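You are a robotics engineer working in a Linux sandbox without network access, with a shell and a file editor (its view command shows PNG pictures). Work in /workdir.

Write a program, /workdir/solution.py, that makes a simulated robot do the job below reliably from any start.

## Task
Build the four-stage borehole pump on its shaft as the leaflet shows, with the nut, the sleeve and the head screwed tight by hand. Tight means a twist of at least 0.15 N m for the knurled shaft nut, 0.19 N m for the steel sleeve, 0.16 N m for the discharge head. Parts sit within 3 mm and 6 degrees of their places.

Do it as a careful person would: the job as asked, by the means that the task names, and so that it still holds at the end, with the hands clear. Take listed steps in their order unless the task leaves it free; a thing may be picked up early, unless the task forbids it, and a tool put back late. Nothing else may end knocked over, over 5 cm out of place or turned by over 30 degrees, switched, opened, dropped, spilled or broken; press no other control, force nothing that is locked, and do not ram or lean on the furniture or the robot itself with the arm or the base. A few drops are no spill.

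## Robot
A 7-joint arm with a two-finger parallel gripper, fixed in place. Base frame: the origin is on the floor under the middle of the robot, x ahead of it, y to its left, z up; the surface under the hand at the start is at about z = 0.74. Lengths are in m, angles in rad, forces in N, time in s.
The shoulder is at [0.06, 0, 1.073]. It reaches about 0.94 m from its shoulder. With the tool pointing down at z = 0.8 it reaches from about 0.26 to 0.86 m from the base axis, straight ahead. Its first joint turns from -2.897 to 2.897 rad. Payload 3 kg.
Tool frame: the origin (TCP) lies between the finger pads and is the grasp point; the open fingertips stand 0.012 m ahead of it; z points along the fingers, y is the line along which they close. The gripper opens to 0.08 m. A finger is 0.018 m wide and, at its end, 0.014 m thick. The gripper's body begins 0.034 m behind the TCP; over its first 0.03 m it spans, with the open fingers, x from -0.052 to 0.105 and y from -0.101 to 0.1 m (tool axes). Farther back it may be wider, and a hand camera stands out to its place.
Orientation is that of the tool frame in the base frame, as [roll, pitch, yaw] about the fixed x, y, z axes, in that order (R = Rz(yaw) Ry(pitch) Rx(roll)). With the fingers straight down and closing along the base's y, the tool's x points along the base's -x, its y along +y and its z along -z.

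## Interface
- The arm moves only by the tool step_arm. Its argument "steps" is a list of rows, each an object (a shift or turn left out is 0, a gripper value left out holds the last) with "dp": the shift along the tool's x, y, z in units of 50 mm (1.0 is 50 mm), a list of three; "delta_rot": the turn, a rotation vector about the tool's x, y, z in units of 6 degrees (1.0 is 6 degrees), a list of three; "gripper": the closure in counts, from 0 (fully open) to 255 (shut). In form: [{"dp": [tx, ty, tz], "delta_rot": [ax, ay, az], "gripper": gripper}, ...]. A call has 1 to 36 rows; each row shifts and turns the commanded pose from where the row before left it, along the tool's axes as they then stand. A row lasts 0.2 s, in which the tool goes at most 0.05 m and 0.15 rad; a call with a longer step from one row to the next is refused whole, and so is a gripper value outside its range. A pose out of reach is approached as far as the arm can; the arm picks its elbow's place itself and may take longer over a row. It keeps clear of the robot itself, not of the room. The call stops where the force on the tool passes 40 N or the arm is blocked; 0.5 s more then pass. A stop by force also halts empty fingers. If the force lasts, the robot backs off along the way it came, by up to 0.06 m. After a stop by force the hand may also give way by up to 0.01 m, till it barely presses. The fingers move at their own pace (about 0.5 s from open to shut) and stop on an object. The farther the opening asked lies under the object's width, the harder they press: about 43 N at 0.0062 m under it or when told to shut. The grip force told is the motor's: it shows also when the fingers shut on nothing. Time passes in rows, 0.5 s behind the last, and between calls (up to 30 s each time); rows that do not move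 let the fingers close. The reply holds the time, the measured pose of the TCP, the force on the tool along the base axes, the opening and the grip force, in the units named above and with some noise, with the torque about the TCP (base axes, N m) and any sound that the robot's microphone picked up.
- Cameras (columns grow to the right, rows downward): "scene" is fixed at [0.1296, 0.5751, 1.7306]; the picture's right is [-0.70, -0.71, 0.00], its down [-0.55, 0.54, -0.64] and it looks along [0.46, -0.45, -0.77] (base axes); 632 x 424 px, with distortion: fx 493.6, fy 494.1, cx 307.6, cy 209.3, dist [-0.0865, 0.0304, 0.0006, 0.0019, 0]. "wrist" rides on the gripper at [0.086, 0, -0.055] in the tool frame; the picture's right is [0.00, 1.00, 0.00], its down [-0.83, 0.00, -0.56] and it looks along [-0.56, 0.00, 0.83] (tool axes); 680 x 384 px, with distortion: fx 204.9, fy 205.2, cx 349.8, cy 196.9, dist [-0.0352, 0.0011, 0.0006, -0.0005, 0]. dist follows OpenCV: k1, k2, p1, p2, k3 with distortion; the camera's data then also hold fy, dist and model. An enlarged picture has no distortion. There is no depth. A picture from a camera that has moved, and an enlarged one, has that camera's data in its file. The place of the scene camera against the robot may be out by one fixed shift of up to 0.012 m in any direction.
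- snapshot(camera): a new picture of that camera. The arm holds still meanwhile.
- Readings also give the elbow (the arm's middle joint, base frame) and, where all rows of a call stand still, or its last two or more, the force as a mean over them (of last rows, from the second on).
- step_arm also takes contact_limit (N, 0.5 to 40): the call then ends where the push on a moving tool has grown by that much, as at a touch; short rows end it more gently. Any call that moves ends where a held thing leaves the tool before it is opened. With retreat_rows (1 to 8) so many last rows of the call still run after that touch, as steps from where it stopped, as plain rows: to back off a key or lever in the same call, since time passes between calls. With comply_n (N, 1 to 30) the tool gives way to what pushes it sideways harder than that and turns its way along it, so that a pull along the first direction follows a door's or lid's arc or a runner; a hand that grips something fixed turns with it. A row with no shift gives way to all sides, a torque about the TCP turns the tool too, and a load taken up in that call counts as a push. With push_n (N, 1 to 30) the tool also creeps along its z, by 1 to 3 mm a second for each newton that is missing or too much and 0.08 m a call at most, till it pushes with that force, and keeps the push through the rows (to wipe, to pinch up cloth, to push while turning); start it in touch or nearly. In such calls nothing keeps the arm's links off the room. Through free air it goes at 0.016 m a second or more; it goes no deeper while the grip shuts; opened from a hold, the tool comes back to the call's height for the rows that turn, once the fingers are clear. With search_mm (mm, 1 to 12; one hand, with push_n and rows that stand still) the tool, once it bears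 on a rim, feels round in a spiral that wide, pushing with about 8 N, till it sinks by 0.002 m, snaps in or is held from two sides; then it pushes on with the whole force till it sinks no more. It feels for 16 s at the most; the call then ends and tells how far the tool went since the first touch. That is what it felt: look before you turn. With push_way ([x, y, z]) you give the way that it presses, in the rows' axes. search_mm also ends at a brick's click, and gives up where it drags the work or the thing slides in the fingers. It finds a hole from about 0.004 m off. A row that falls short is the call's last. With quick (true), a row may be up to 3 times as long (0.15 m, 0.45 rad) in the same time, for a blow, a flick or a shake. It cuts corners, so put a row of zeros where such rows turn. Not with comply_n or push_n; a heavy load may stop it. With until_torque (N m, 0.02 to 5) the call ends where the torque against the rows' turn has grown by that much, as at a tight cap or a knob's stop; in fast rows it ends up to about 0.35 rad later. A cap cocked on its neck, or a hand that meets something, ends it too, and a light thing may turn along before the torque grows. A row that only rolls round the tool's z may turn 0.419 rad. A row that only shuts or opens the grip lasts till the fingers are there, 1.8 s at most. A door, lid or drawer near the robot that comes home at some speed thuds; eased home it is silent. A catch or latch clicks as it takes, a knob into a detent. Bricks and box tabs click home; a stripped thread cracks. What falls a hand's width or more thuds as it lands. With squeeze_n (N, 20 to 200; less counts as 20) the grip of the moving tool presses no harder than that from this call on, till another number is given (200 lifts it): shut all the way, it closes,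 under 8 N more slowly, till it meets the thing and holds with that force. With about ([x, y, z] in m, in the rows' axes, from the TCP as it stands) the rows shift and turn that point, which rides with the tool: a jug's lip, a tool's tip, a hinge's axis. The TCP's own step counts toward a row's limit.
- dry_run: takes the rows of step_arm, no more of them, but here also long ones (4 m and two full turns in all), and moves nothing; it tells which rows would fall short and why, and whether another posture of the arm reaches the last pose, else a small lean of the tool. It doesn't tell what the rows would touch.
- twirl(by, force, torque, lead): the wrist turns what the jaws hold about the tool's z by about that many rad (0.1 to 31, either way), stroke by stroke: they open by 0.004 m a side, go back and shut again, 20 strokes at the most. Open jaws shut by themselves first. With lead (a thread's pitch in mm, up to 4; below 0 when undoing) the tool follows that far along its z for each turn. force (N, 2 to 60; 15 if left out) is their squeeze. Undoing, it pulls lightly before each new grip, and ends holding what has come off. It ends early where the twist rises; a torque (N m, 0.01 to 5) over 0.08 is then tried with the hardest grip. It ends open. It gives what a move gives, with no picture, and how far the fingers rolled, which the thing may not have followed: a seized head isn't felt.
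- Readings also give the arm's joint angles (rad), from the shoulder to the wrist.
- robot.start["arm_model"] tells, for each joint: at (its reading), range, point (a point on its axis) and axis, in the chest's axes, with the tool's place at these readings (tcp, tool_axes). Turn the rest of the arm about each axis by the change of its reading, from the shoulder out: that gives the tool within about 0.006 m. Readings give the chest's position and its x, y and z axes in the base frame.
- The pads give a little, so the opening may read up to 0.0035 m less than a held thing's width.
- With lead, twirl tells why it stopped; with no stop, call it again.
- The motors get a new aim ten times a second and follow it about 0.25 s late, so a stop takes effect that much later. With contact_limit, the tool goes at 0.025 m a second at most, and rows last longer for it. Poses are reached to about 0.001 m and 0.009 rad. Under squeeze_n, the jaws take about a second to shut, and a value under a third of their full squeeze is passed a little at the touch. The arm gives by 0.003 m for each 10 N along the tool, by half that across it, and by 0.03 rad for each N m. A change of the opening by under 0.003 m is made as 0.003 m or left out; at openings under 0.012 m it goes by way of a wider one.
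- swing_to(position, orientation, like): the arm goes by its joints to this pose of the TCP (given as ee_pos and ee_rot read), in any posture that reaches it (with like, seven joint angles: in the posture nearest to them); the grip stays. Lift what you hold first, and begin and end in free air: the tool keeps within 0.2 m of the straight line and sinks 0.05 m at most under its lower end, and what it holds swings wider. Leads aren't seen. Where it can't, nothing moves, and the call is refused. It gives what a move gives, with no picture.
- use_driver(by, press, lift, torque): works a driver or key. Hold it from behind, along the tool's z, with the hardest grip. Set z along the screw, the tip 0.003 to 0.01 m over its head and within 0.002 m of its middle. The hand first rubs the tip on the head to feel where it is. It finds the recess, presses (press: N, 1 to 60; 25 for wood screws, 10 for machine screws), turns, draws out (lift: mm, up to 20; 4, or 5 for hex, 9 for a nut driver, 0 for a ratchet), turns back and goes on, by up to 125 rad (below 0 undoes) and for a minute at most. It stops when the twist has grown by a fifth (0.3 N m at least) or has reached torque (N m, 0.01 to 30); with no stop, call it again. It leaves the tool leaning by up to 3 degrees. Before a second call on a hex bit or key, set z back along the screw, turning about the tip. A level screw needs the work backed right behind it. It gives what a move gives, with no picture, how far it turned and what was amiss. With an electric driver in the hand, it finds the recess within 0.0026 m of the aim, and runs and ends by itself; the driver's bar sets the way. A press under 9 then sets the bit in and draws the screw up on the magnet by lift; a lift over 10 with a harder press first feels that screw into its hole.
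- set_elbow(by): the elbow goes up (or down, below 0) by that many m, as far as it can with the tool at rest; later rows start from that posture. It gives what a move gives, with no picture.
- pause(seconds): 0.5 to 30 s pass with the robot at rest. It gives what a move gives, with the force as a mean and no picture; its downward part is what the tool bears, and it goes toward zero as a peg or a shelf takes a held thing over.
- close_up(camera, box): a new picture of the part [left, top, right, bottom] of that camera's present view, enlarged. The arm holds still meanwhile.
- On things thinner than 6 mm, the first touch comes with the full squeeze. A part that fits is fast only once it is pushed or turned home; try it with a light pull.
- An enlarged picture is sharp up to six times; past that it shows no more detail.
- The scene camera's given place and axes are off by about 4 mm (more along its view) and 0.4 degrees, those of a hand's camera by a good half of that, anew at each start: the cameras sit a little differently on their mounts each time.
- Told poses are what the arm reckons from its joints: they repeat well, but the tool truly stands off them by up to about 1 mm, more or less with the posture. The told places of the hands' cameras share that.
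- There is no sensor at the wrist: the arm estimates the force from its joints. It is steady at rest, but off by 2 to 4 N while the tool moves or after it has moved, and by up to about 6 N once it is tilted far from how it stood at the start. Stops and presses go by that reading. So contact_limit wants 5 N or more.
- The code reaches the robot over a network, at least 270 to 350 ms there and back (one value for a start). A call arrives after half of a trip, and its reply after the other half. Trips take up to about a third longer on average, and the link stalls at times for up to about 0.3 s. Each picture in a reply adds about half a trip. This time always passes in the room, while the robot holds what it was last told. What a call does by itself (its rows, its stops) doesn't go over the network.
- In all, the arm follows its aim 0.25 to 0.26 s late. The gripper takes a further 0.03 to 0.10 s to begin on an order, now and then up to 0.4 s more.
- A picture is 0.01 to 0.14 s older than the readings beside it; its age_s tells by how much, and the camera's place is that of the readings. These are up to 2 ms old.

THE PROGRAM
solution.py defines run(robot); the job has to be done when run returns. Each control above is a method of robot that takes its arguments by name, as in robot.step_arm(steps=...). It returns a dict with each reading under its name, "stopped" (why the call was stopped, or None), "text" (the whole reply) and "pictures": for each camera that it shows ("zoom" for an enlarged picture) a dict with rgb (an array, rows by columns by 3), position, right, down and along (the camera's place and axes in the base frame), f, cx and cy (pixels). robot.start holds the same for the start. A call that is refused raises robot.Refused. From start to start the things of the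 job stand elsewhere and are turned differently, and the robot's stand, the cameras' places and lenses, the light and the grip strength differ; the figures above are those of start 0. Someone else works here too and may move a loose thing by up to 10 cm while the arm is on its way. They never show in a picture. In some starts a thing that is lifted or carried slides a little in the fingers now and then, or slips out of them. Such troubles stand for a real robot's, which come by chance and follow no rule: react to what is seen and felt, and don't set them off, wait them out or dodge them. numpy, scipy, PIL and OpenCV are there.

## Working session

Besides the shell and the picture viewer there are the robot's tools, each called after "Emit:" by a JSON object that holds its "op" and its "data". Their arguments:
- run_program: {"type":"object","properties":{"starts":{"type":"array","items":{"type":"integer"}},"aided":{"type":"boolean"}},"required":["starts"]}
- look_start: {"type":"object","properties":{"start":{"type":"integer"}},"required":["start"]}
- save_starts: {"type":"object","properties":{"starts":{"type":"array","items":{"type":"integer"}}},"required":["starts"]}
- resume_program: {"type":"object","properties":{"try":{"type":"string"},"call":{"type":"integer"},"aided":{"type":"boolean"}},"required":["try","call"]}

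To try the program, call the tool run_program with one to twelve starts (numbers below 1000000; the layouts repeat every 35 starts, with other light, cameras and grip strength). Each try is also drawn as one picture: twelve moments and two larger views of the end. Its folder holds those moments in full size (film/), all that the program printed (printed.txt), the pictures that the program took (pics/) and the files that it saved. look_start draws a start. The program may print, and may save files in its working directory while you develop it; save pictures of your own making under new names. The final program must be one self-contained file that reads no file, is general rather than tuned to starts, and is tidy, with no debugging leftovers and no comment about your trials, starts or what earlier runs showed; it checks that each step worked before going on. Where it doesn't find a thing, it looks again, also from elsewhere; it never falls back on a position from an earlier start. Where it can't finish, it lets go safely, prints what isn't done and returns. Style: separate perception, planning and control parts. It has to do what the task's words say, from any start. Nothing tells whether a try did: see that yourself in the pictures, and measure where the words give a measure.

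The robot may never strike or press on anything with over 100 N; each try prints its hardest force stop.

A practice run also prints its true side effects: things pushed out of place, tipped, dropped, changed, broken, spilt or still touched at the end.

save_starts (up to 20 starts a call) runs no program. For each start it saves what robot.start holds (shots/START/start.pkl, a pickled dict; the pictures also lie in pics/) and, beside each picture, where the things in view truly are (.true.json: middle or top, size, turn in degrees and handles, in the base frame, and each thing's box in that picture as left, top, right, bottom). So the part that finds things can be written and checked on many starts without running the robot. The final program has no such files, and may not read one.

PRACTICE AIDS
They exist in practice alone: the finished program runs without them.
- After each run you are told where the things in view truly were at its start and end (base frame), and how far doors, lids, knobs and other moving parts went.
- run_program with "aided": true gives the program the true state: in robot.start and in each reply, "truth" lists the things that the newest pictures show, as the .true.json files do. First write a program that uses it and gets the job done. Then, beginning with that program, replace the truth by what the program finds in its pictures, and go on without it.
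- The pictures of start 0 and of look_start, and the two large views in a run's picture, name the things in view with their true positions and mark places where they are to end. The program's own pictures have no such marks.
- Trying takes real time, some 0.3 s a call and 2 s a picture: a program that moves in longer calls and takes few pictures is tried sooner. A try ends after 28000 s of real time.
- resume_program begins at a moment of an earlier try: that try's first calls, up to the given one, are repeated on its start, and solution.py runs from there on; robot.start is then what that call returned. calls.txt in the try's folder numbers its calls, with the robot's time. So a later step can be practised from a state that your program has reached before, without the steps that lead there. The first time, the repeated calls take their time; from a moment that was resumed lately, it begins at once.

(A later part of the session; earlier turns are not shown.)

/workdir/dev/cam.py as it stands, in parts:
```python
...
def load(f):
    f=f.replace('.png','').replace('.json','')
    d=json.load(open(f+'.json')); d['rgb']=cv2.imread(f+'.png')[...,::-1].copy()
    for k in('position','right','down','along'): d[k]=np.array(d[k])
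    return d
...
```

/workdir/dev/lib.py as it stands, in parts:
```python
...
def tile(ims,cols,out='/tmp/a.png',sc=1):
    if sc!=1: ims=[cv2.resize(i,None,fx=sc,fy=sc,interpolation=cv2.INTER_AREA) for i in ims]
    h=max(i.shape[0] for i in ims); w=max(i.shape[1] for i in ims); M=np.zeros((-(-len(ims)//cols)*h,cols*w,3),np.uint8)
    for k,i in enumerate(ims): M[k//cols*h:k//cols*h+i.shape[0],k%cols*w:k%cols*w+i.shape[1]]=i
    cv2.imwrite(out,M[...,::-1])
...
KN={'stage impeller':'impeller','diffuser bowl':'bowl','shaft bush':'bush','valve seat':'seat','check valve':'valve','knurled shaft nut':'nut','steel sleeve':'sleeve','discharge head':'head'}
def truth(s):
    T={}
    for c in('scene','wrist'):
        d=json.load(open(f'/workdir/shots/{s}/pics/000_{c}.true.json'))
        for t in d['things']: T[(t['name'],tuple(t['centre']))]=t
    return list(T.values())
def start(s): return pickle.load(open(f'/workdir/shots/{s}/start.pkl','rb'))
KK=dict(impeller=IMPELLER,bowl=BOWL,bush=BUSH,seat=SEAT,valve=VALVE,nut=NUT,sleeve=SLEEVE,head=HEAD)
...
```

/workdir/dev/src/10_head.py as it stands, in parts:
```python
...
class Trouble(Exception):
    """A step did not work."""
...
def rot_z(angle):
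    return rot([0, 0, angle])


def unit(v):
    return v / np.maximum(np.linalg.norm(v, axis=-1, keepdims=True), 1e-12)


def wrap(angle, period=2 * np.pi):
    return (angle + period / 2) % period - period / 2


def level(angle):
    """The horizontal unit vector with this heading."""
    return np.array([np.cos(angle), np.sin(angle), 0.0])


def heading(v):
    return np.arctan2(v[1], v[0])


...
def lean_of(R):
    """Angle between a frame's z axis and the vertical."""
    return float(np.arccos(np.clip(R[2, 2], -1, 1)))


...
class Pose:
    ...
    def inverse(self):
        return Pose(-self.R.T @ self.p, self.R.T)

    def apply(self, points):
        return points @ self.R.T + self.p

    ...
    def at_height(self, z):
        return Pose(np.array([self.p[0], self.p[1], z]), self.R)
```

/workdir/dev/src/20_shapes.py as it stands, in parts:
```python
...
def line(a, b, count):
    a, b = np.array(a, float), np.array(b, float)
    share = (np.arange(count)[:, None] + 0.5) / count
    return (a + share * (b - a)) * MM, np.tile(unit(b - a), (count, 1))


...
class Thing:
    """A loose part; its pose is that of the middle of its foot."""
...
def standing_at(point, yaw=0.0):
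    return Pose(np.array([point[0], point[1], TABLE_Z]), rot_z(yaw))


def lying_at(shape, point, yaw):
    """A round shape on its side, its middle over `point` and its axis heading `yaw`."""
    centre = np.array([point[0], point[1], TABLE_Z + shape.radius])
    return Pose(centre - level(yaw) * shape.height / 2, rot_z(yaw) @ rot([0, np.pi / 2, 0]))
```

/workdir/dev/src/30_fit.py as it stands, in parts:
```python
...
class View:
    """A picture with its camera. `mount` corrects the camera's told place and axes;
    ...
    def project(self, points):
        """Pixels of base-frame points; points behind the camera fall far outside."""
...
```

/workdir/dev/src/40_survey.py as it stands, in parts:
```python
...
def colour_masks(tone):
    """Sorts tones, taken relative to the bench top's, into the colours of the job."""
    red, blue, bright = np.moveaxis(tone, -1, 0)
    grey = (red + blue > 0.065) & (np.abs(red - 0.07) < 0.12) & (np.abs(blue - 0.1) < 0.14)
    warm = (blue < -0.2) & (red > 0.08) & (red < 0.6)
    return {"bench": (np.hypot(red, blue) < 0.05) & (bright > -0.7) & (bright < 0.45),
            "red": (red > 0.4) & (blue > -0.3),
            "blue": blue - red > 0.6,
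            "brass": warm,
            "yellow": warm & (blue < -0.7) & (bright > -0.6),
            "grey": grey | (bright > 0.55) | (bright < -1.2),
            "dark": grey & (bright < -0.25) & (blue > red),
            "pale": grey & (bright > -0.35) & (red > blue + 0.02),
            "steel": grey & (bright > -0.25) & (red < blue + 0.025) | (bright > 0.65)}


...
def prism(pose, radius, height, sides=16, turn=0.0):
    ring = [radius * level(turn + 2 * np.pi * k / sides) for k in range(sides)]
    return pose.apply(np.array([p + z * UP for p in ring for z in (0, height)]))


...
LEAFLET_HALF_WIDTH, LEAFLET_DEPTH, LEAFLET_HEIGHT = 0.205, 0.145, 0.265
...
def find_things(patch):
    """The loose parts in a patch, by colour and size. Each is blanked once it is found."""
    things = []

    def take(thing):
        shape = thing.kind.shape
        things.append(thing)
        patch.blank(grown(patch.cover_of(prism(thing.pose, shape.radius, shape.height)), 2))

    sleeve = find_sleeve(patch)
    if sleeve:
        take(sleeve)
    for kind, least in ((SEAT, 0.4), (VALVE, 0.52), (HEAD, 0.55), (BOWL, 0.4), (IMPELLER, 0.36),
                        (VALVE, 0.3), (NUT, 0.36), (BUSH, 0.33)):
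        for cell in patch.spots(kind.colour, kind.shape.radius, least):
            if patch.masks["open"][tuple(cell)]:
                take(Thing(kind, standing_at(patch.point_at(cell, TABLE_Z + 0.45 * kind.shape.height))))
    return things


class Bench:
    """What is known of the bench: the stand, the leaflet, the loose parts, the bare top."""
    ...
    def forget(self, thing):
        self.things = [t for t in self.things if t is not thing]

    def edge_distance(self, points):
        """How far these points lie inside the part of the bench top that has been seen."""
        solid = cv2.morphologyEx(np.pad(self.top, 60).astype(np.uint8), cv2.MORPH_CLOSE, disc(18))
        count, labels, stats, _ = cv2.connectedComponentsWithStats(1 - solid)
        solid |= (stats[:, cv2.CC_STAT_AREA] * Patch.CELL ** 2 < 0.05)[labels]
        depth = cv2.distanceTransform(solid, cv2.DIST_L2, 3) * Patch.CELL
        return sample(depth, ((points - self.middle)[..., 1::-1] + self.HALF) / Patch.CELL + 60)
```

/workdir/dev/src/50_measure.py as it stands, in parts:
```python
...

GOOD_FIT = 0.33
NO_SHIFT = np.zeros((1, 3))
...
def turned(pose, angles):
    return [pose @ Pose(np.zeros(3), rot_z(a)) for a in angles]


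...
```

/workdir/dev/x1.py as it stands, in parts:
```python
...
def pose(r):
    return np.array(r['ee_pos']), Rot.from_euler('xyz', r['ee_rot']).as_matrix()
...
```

```bash
cd /workdir; sed -i 's/"yellow": warm & (blue < -0.7) & (bright > -0.6)/"yellow": warm \& (blue < -0.7) \& (bright > -0.3)/; s/(VALVE, 0.52)/(VALVE, 0.48)/' dev/src/40_survey.py; sed -i 's/^GOOD_FIT = 0.33/GOOD_FIT = 0.6/' dev/src/50_measure.py; python3 /tmp/t6.py | grep -c WRONG
cat > dev/src/60_plan.py <<'EOF'


# ======================================================================================
# Planning: reach, clearance, grasps, free places
# ======================================================================================

DOWN = np.diag([-1.0, 1.0, -1.0])
ROLL_RANGE = (-1.75, 3.3)
WRIST_REACH = 0.714
TRAVEL_Z = 1.0
END_GRIP = 17 * MM


def tool_pose(bearing, radius, z, tilt_x=0.0, tilt_y=0.0, roll=0.0):
    """A tool pose in the arm's own terms: its place about the shoulder's vertical, its tilt
    about the outward and the sideways axis, and its roll (0: camera towards the robot)."""
    return Pose(np.array([*(SHOULDER + radius * level(bearing))[:2], z]),
                rot_z(bearing) @ rot([tilt_x, tilt_y, 0]) @ rot_z(roll) @ DOWN)


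def arm_terms(pose):
    """The inverse of tool_pose."""
    bearing = heading(pose.p - SHOULDER)
    R = rot_z(-bearing) @ pose.R @ DOWN
    tilt = unit(np.cross(UP, R[:, 2])) * lean_of(R)
    middle = np.mean(ROLL_RANGE)
    roll = middle + wrap(heading((rot(-tilt) @ R)[:, 0]) - middle)
    return np.array([bearing, gap(pose.p, SHOULDER), pose.p[2], tilt[0], tilt[1], roll])


def tool_over(point, z, roll=0.0):
    """The tool pointing down over a point, or as near to that as the arm reaches."""
    return tool_pose(heading(point - SHOULDER), np.clip(gap(point, SHOULDER), 0.32, 0.75), z, roll=roll)


def within_reach(pose):
    _, radius, _, _, _, roll = arm_terms(pose)
    flange = pose.p - 0.2072 * pose.R[:, 2] - SHOULDER
    along = flange @ pose.R[:, 2]
    stretch = np.hypot(along, np.linalg.norm(flange - along * pose.R[:, 2]) - 0.088)
    return (stretch < WRIST_REACH and min(radius, gap(flange, np.zeros(2))) > 0.25
            and ROLL_RANGE[0] < roll < ROLL_RANGE[1])


def box_points(xs, ys, zs):
    return np.array([[x, y, z] for x in xs for y in ys for z in zs])


BODY_POINTS = np.vstack([
    box_points(np.linspace(-0.052, 0.105, 12), np.linspace(-0.101, 0.101, 15), [-0.034]),
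    box_points([-0.052, 0.105], np.linspace(-0.101, 0.101, 15), [-0.05, -0.07, -0.1]),
    box_points(np.linspace(-0.052, 0.105, 12), [-0.101, 0.101], [-0.05, -0.07, -0.1]),
    *(prism(Pose(-z * UP), 0.065, 0, sides=10) for z in (0.14, 0.18, 0.22, 0.26, 0.3))])


def finger_points(opening):
    section = [(0, 0.012), (0.007, 0.012), (0.014, 0.012), (0.015, 0.003), (0.017, -0.006),
               (0.023, -0.014), (0.028, -0.023), (0, 0), (0, -0.01)]
    return np.array([[x, side * (opening / 2 + y), z]
                     for y, z in section for x in (-0.009, 0, 0.009) for side in (-1, 1)])


def distance_to_cylinder(points, pose, radius, height):
    x, y, z = ((points - pose.p) @ pose.R).T
    out, beyond = np.hypot(x, y) - radius, np.maximum(z - height, -z)
    return (np.hypot(np.maximum(out, 0), np.maximum(beyond, 0)) + np.minimum(np.maximum(out, beyond), 0)).min()


def distance_to_thing(points, thing):
    return distance_to_cylinder(points, thing.pose, thing.kind.shape.radius, thing.kind.shape.height)


def clearance(bench, points, but=None):
    """The least distance from these points to the stand, the leaflet and the loose parts."""
    x, y, z = bench.stand.inverse().apply(points).T
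    distances = [np.max([np.abs(x) - 0.055, np.abs(y) - 0.055, z - 0.011], axis=0).min(),
                 distance_to_cylinder(points, bench.stand, 0.036, 0.017),
                 distance_to_cylinder(points, bench.stand, 0.029, bench.stack_top - TABLE_Z),
                 distance_to_cylinder(points, bench.stand, 0.011, SHAFT_TOP - TABLE_Z)]
    if bench.leaflet:
        x, y, z = bench.leaflet.inverse().apply(points).T
        face = (z * LEAFLET_DEPTH - x * LEAFLET_HEIGHT) / np.hypot(LEAFLET_DEPTH, LEAFLET_HEIGHT)
        distances.append(np.max([face, np.abs(y) - LEAFLET_HALF_WIDTH, z - LEAFLET_HEIGHT], axis=0).min() - 0.008)
    middle = points.mean(axis=0)
    return min(distances + [distance_to_thing(points, t) for t in bench.things
                            if t is not but and gap(t.centre, middle) < 0.35])


def hand_room(bench, tool, opening, thing):
    """The room that the hand has at this pose, about a thing; 0 where it would touch."""
    body, fingers = tool.apply(BODY_POINTS), tool.apply(finger_points(opening))
    if min(fingers[:, 2].min() - 0.002, body[:, 2].min() - 0.004) < TABLE_Z:
        return 0.0
    if distance_to_thing(body, thing) < 0.002:
        return 0.0
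    return clearance(bench, np.vstack([body, fingers]), but=thing)


@dataclass
class Grasp:
    """A way to take a thing. Unless it is `fit`, it only serves to put the thing elsewhere."""
    tool: Pose
    opening: float
    fit: bool


def approach_frames(axis, first_heading, tilt):
    """Tool orientations with this tilt whose fingers close across the axis."""
    for way in first_heading + np.arange(0, 360, 15) * DEG:
        z = np.sin(tilt) * level(way) - np.cos(tilt) * UP
        y = np.cross(axis, z)
        upright = np.linalg.norm(y) < 0.02
        y = level(way + np.pi / 2) if upright else unit(y)
        for side in (1,) if upright else (1, -1):
            yield np.array([np.cross(side * y, z), side * y, z]).T
        if tilt == 0 and not upright:
            return


def grasp_choices(thing, tilt):
    """Tool poses with this tilt that take the thing, and whether each is fit for the job."""
    kind, axis = thing.kind, thing.pose.R[:, 2]
    if thing.upright:
        for R in approach_frames(UP, heading(thing.pose.R[:, 0]), tilt):
            on_flats = abs(wrap(heading(thing.pose.R.T @ np.cross(R[:, 1], UP)), 60 * DEG)) < 2 * DEG
            height = kind.grip_height + (3 * MM * np.sin(2 * tilt) if kind.width < 0.03 else 0)
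            yield Pose(thing.pose.apply(height * UP), R), tilt == 0 and (on_flats or not kind.hexagon)
    else:
        end = kind.shape.height / 2 - END_GRIP
        for R in approach_frames(axis, heading(axis), tilt):
            for along in (-end, -end / 2, 0, end / 2, end):
                back = -R[:, 2] * (0.002 + 0.018 * abs(R[2, 1]))
                yield (Pose(thing.centre + along * axis + back, R),
                       tilt == 0 and along * (R[:, 0] @ axis) > 0.9 * end)


def plan_grasps(bench, thing, roll):
    """The grasps that the arm reaches with the hand clear, the best first."""
    rated = []
    for tilt in (0, 0.1, 0.2, 0.3, 0.4, 0.5, 0.6, 0.7, 0.8):
        for tool, fit in grasp_choices(thing, tilt):
            if not (within_reach(tool) and within_reach(tool.at_height(TRAVEL_Z))):
                continue
            for margin in (0.018, 0.010):
                opening = thing.kind.width + margin
                room = hand_room(bench, tool, opening, thing)
                if room > 0.003:
                    cost = (2 * (not fit) + 2 * tilt + 0.1 * abs(arm_terms(tool)[5] - roll)
                            + 120 * max(0.016 - room, 0) + 40 * (0.018 - margin)
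                            + (0 if fit or thing.upright else 8 * gap(tool.p, thing.centre)))
                    rated.append((cost, Grasp(tool, opening, fit)))
        if rated and min(cost for cost, _ in rated) < 2.4 + 2 * tilt:
            break
    return [grasp for _, grasp in sorted(rated, key=lambda r: r[0])]


def free_places(bench, radii, near):
    """Bare places on the bench, the roomiest and nearest first."""
    away = heading(bench.stand.p - SHOULDER)
    places = np.array([tool_pose(away + a, r, TABLE_Z).p for r in radii for a in np.arange(-60, 61, 3) * DEG])
    rated = []
    for place, inside in zip(places, bench.edge_distance(places)):
        room = min(clearance(bench, place + np.outer([0.02, 0.1], UP)), inside - 0.03,
                   gap(place, bench.stand.p) - 0.1)
        if room > 0.04:
            rated.append((gap(place, near) + 6 * max(0.13 - room, 0), place))
    return [place for _, place in sorted(rated, key=lambda r: r[0])]


def resting_tool(place, resting, held):
    """The tool pose that rests a held thing over this place as `resting` would at the origin."""
    return Pose(place, rot_z(heading(place - SHOULDER))) @ resting @ held.inverse()


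def plan_set_down(bench, kind, held, restings, radii, near):
    """A tool pose that puts a held thing on a free place in one of the given attitudes."""
    for place in free_places(bench, radii, near):
        for resting in restings:
            tool = resting_tool(place, resting, held)
            thing = Thing(kind, tool @ held)
            if not (within_reach(tool) and within_reach(tool.at_height(TRAVEL_Z))):
                continue
            outline = prism(thing.pose, kind.shape.radius, kind.shape.height)
            wrist = tool.apply(-0.25 * UP)
            if (hand_room(bench, tool, kind.width + 0.018, thing) > 0.015
                    and clearance(bench, outline) > 0.025 and bench.edge_distance(wrist[None])[0] > 0):
                return tool
    raise Trouble(f"no free place for the {kind.name}")


def plan_mounting(axis, kind, held, roll):
    """The pose of the part on the pump's axis for which the tool needs to roll least."""
    step = 60 if kind is IMPELLER else 10
    poses = turned(axis, np.arange(0, 360, step) * DEG)
    wanted = np.clip(roll, -0.9, 2.4)
    return min(poses, key=lambda pose: abs(arm_terms(pose @ held.inverse())[5] - wanted))
EOF
cat > /tmp/t8.py <<'EOF'
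exec(open('/workdir/dev/lib.py').read())
import time
SB=pickle.load(open('/workdir/dev/benches.pkl','rb'))
def mk(s):
    a=SB[s]; B=Bench(Pose(a[0],a[1]),Pose(a[2],a[3]))
    for t in truth(s):
        k=KK[KN[t['name']]]
        B.things.append(Thing(k,lying_at(k.shape,t['centre'],t['yaw']*DEG) if k is SLEEVE else standing_at(t['centre'],(t['yaw']+30)*DEG)))
    return B
if __name__=='__main__':
  for s in range(20):
    B=mk(s); out=[]; t0=time.time()
    for i,k in enumerate([IMPELLER,BOWL]*4+[BUSH,NUT,SEAT,VALVE,SLEEVE,HEAD]):
        best=None
        for t in [t for t in B.things if t.kind is k]:
            g=plan_grasps(B,t,0)
            sc=(0 if not g else 1+g[0].fit)
            if best is None or sc>best[0]: best=(sc,t,g)
            if sc==2: break
        sc,t,g=best
        if sc<2: out.append('%s r%.2f p%.2f '%(k.name.split()[-1],gap(t.centre,SHOULDER),gap(t.centre,B.stand.p))+('NONE' if not g else 't%.1f ro%.1f room%.0f'%(lean_of(g[0].tool.R@DOWN),arm_terms(g[0].tool)[5],hand_room(B,g[0].tool,g[0].opening,t)/MM))+(' ax%.0f'%(wrap(heading(t.pose.R[:,2])-heading(t.centre-SHOULDER),np.pi)/DEG) if k is SLEEVE else ''))
        B.forget(t); B.stack_top=.793+min(i//2+1,4)*.022 if i<10 else .937
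    print(s,'%.1f'%(time.time()-t0),out)
EOF
python3 /tmp/t8.py
```

```text
2
0 0.2 ['impeller r0.86 p0.40 t0.5 ro-0.4 room25', 'bowl r0.80 p0.40 t0.1 ro-0.1 room67']
1 0.3 ['seat r0.84 p0.38 t0.3 ro0.0 room46', 'valve r0.66 p0.10 t0.4 ro-1.6 room16']
2 0.3 ['nut r0.73 p0.20 t0.1 ro0.2 room3']
3 0.2 ['bowl r0.80 p0.29 t0.1 ro2.9 room20']
4 0.2 []
5 0.6 ['impeller r0.83 p0.23 t0.5 ro3.2 room8']
6 0.3 ['bowl r0.74 p0.19 t0.1 ro0.7 room9', 'head r0.73 p0.15 t0.0 ro0.2 room15']
7 0.3 ['sleeve r0.85 p0.38 t0.2 ro-0.4 room30 ax-21']
8 0.2 []
9 0.4 ['bowl r0.82 p0.30 t0.2 ro0.2 room18', 'bowl r0.87 p0.42 t0.5 ro3.2 room65', 'bush r0.81 p0.19 NONE']
10 0.2 []
11 0.4 ['impeller r0.89 p0.29 t0.8 ro3.2 room9', 'bowl r0.88 p0.34 t0.7 ro3.1 room47', 'nut r0.79 p0.13 NONE', 'valve r0.82 p0.30 t0.2 ro-0.2 room26']
12 0.3 ['impeller r0.81 p0.20 t0.1 ro-0.3 room10', 'bush r0.83 p0.21 t0.6 ro3.2 room4']
13 0.6 ['impeller r0.64 p0.09 t0.2 ro3.2 room15']
14 0.4 ['bowl r0.84 p0.30 t0.3 ro0.1 room20', 'impeller r0.79 p0.24 t0.1 ro0.1 room15', 'bowl r0.85 p0.38 t0.4 ro-0.0 room25', 'head r0.82 p0.20 t0.2 ro0.1 room37']
15 0.4 ['bush r0.77 p0.26 t0.3 ro-0.1 room7', 'nut r0.61 p0.11 t0.4 ro-1.5 room14']
16 0.3 ['sleeve r0.84 p0.34 t0.2 ro0.6 room36 ax36']
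17 0.3 ['valve r0.82 p0.33 t0.2 ro-0.1 room59', 'sleeve r0.87 p0.33 t0.4 ro1.2 room82 ax64']
18 0.6 ['bowl r0.50 p0.12 t0.1 ro0.8 room13', 'valve r0.80 p0.25 t0.1 ro-0.0 room38']
19 0.2 []
```

```bash
cd /workdir; cat > /tmp/t9.py <<'EOF'
exec(open('/workdir/dev/lib.py').read())
ims=[]
for s in (4,6,10,12,17,8):
    st=start(s); tool=Pose(np.array(st['ee_pos']),Rotation.from_euler('xyz',st['ee_rot']).as_matrix())
    v=View(st['pictures']['scene']); K=3
    im=cv2.resize(v.rgb,None,fx=K,fy=K,interpolation=cv2.INTER_CUBIC)
    def box(xs,ys,zs,col):
        C=box_points(xs,ys,zs); P=(v.project(tool.apply(C))+.5)*K-.5
        for i in range(8):
            for j in range(i):
                if (C[i]!=C[j]).sum()==1: cv2.line(im,tuple(P[i].astype(int)),tuple(P[j].astype(int)),col,1,cv2.LINE_AA)
    box([-.032,.032],[-.101,.101],[-.034,-.11],(255,0,0)); box([.06,.108],[-.025,.025],[-.034,-.09],(0,255,0))
    c=(v.project(tool.apply(np.array([.02,0,-.06])))*K).astype(int); im=np.pad(im,((300,300),(300,300),(0,0)))
    ims.append(im[c[1]+300-200:c[1]+300+200,c[0]+50:c[0]+550])
tile(ims,3)
EOF
python3 /tmp/t9.py
```

```text
(no output)
```

View /tmp/a.png

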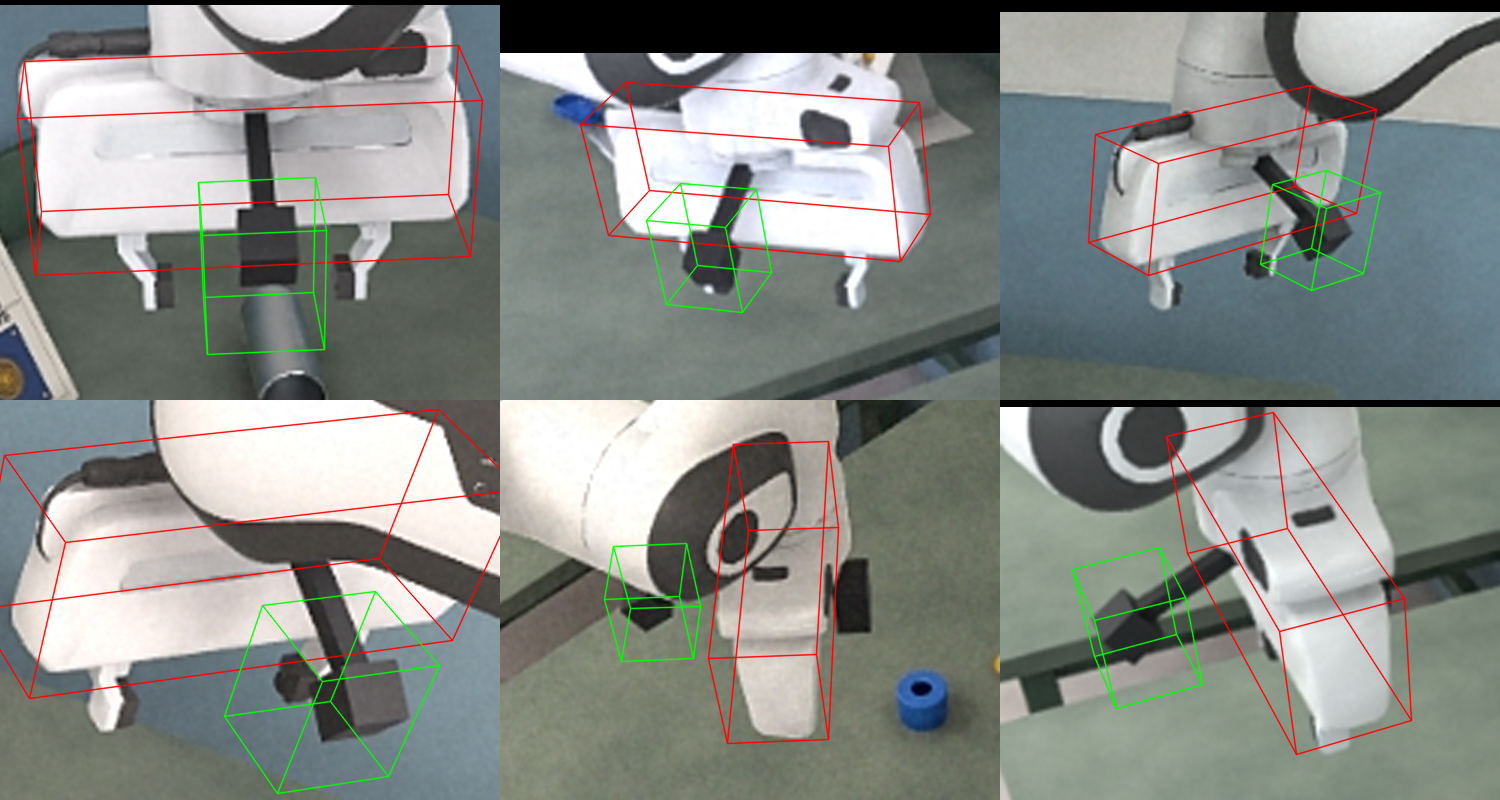

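```bash
cd /workdir; python3 - <<'EOF'
s=open('dev/src/60_plan.py').read()
i=s.index('def box_points'); j=s.index('def finger_points')
s=s[:i]+'''def box_points(low, high):
    """Points on the faces of a box, about a centimetre apart."""
    axes = [np.linspace(a, b, int((b - a) / 0.012) + 2) for a, b in zip(low, high)]
    grid = np.stack(np.meshgrid(*axes), axis=-1).reshape(-1, 3)
    return grid[(np.isclose(grid, low) | np.isclose(grid, high)).any(axis=1)]


BODY_POINTS = np.vstack([
    box_points([-0.027, -0.102, -0.055], [0.027, 0.102, -0.034]),
    box_points([-0.032, -0.102, -0.105], [0.032, 0.102, -0.06])[::2],
    box_points([0.07, -0.018, -0.085], [0.107, 0.018, -0.046]),
    box_points([0.035, -0.006, -0.11], [0.07, 0.006, -0.075]),
    box_points([-0.053, -0.03, -0.085], [-0.03, 0.03, -0.046]),
    *(prism(Pose(-z * UP), 0.068, 0, sides=12) for z in (0.13, 0.17, 0.21, 0.25, 0.29))])


'''+s[j:]
open('dev/src/60_plan.py','w').write(s)
EOF
python3 /tmp/t8.py
```

```text
0 0.3 ['impeller r0.86 p0.40 t0.5 ro0.1 room41', 'bowl r0.80 p0.40 t0.1 ro-0.1 room92']
1 0.3 ['seat r0.84 p0.38 t0.3 ro0.0 room60']
2 0.3 []
3 0.3 ['bowl r0.80 p0.29 t0.1 ro0.0 room19']
4 0.2 []
5 0.3 ['impeller r0.83 p0.23 t0.2 ro0.1 room22']
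6 0.2 []
7 0.3 ['sleeve r0.85 p0.38 t0.2 ro-0.4 room22 ax-21']
8 0.3 []
9 0.4 ['bowl r0.82 p0.30 t0.2 ro-0.0 room38', 'bowl r0.87 p0.42 t0.5 ro0.0 room16', 'bush r0.81 p0.19 t0.2 ro0.3 room10']
10 0.3 []
11 0.4 ['impeller r0.89 p0.29 t0.8 ro3.2 room11', 'bowl r0.88 p0.34 t0.7 ro3.1 room47', 'valve r0.82 p0.30 t0.2 ro0.1 room24']
12 0.3 ['impeller r0.81 p0.20 t0.1 ro-0.0 room21', 'bush r0.83 p0.21 t0.3 ro0.1 room18']
13 0.6 ['impeller r0.64 p0.09 t0.2 ro3.2 room16']
14 0.5 ['bowl r0.84 p0.30 t0.3 ro0.1 room25', 'impeller r0.79 p0.24 t0.1 ro0.4 room21', 'bowl r0.85 p0.38 t0.4 ro-0.0 room26', 'head r0.82 p0.20 t0.2 ro0.1 room49']
15 0.4 ['bush r0.77 p0.26 t0.2 ro-0.1 room8']
16 0.3 ['sleeve r0.84 p0.34 t0.2 ro0.6 room52 ax36']
17 0.3 ['valve r0.82 p0.33 t0.2 ro-0.1 room76', 'sleeve r0.87 p0.33 t0.4 ro1.2 room87 ax64']
18 0.3 ['valve r0.80 p0.25 t0.1 ro-0.0 room71']
19 0.3 []
```

```bash
cd /workdir; grep -h "^twirl" runs/*/printed.txt | cut -c1-420 | head -14; grep -h -o "stopped[^']*" runs/*/printed.txt | sed 's/[0-9.]\+/N/g' | sort | uniq -c | sort -rn | head
```

```text
twirl {'by': 31, 'force': 15, 'torque': 0.25, 'lead': 1.0} [0.6543, 0.0994, 0.9103] [-3.133, -0.002, 1.04] F [-2.7, 0.1, 0.4] M [-0.1, -0.36, 0.02] op 0.034 0.1 t 391.4 ['mean force: [-2.48, 0.17, 0.35]', 'fingers rolled: 17.802', 'strokes: 7']
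twirl {'by': 31, 'force': 15, 'torque': 0.25, 'lead': 1.0} [0.6546, 0.0999, 0.9061] [-3.13, -0.009, 1.035] F [-0.6, -0.6, 0.5] M [0.07, 0.1, 0.04] op 0.034 0.0 t 461.0 ['mean force: [-0.69, -0.43, 0.57]', 'fingers rolled: 18.85', 'strokes: 7']
twirl {'by': 31, 'force': 15, 'torque': 0.25, 'lead': 1.0} [0.6544, 0.0997, 0.9058] [3.138, 0.007, -2.084] F [-0.7, 0.6, 1.0] M [-0.11, -0.01, 0.04] op 0.0343 0.1 t 526.3 ['mean force: [-0.81, 0.34, 1.01]', 'fingers rolled: 9.407', 'strokes: 7']
twirl {'by': 31, 'force': 15, 'torque': 0.25, 'lead': 1.0} [0.6549, 0.0998, 0.912] [-3.136, 0.0, 1.032] F [0.4, 0.9, 0.4] M [-0.26, 0.15, 0.08] op 0.0332 0.2 t 381.5 ['mean force: [0.2, 0.8, 0.74]', 'fingers rolled: 17.802', 'strokes: 7']
twirl {'by': 31, 'force': 15, 'torque': 0.25, 'lead': 1.0} [0.6553, 0.0996, 0.9089] [3.138, -0.005, 1.024] F [-0.3, 0.4, 1.7] M [-0.03, -0.11, 0.2] op 0.0332 0.1 t 452.0 ['mean force: [-0.84, 1.04, 1.37]', 'fingers rolled: 18.85', 'strokes: 7']
twirl {'by': 31, 'force': 15, 'torque': 0.25, 'lead': 1.0} [0.6544, 0.0995, 0.909] [3.141, 0.007, -2.772] F [0.2, -0.3, 1.7] M [0.22, 0.14, 0.15] op 0.034 0.0 t 496.5 ['mean force: [0.13, -0.25, 1.71]', 'fingers rolled: 4.677', 'strokes: 5', 'stopped: the twist at the wrist rose to the torque asked for']
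twirl {'by': 31, 'force': 30, 'torque': 0.4, 'lead': 1.5} [0.6555, 0.0996, 1.0396] [3.131, -0.003, -1.574] F [-2.0, 0.0, 1.2] M [-0.16, -0.16, 0.31] op 0.0 0.1 t 630.3 ['mean force: [-1.94, 0.06, 1.23]', 'heard: thud, thud, thud', 'fingers rolled: 1.571', 'strokes: 2', 'stopped: the grip shut on nothing']
twirl {'by': 31, 'force': 30, 'torque': 0.4, 'lead': 1.5} [0.6535, 0.099, 0.9472] [3.14, -0.005, -2.093] F [-1.7, 0.8, 0.7] M [-0.01, -0.2, 0.07] op 0.0 0.1 t 678.0 ['mean force: [-1.67, 0.75, 0.69]', 'heard: thud', 'fingers rolled: 2.094', 'strokes: 2', 'stopped: the grip shut on nothing']
      9 stopped in row N: the force on the tool changed by as much as was asked; the commanded pose now lies on the row
      4 stopped
      2 stopped: the twist at the wrist rose to the torque asked for
      2 stopped: the grip shut on nothing
      1 stopped None
```

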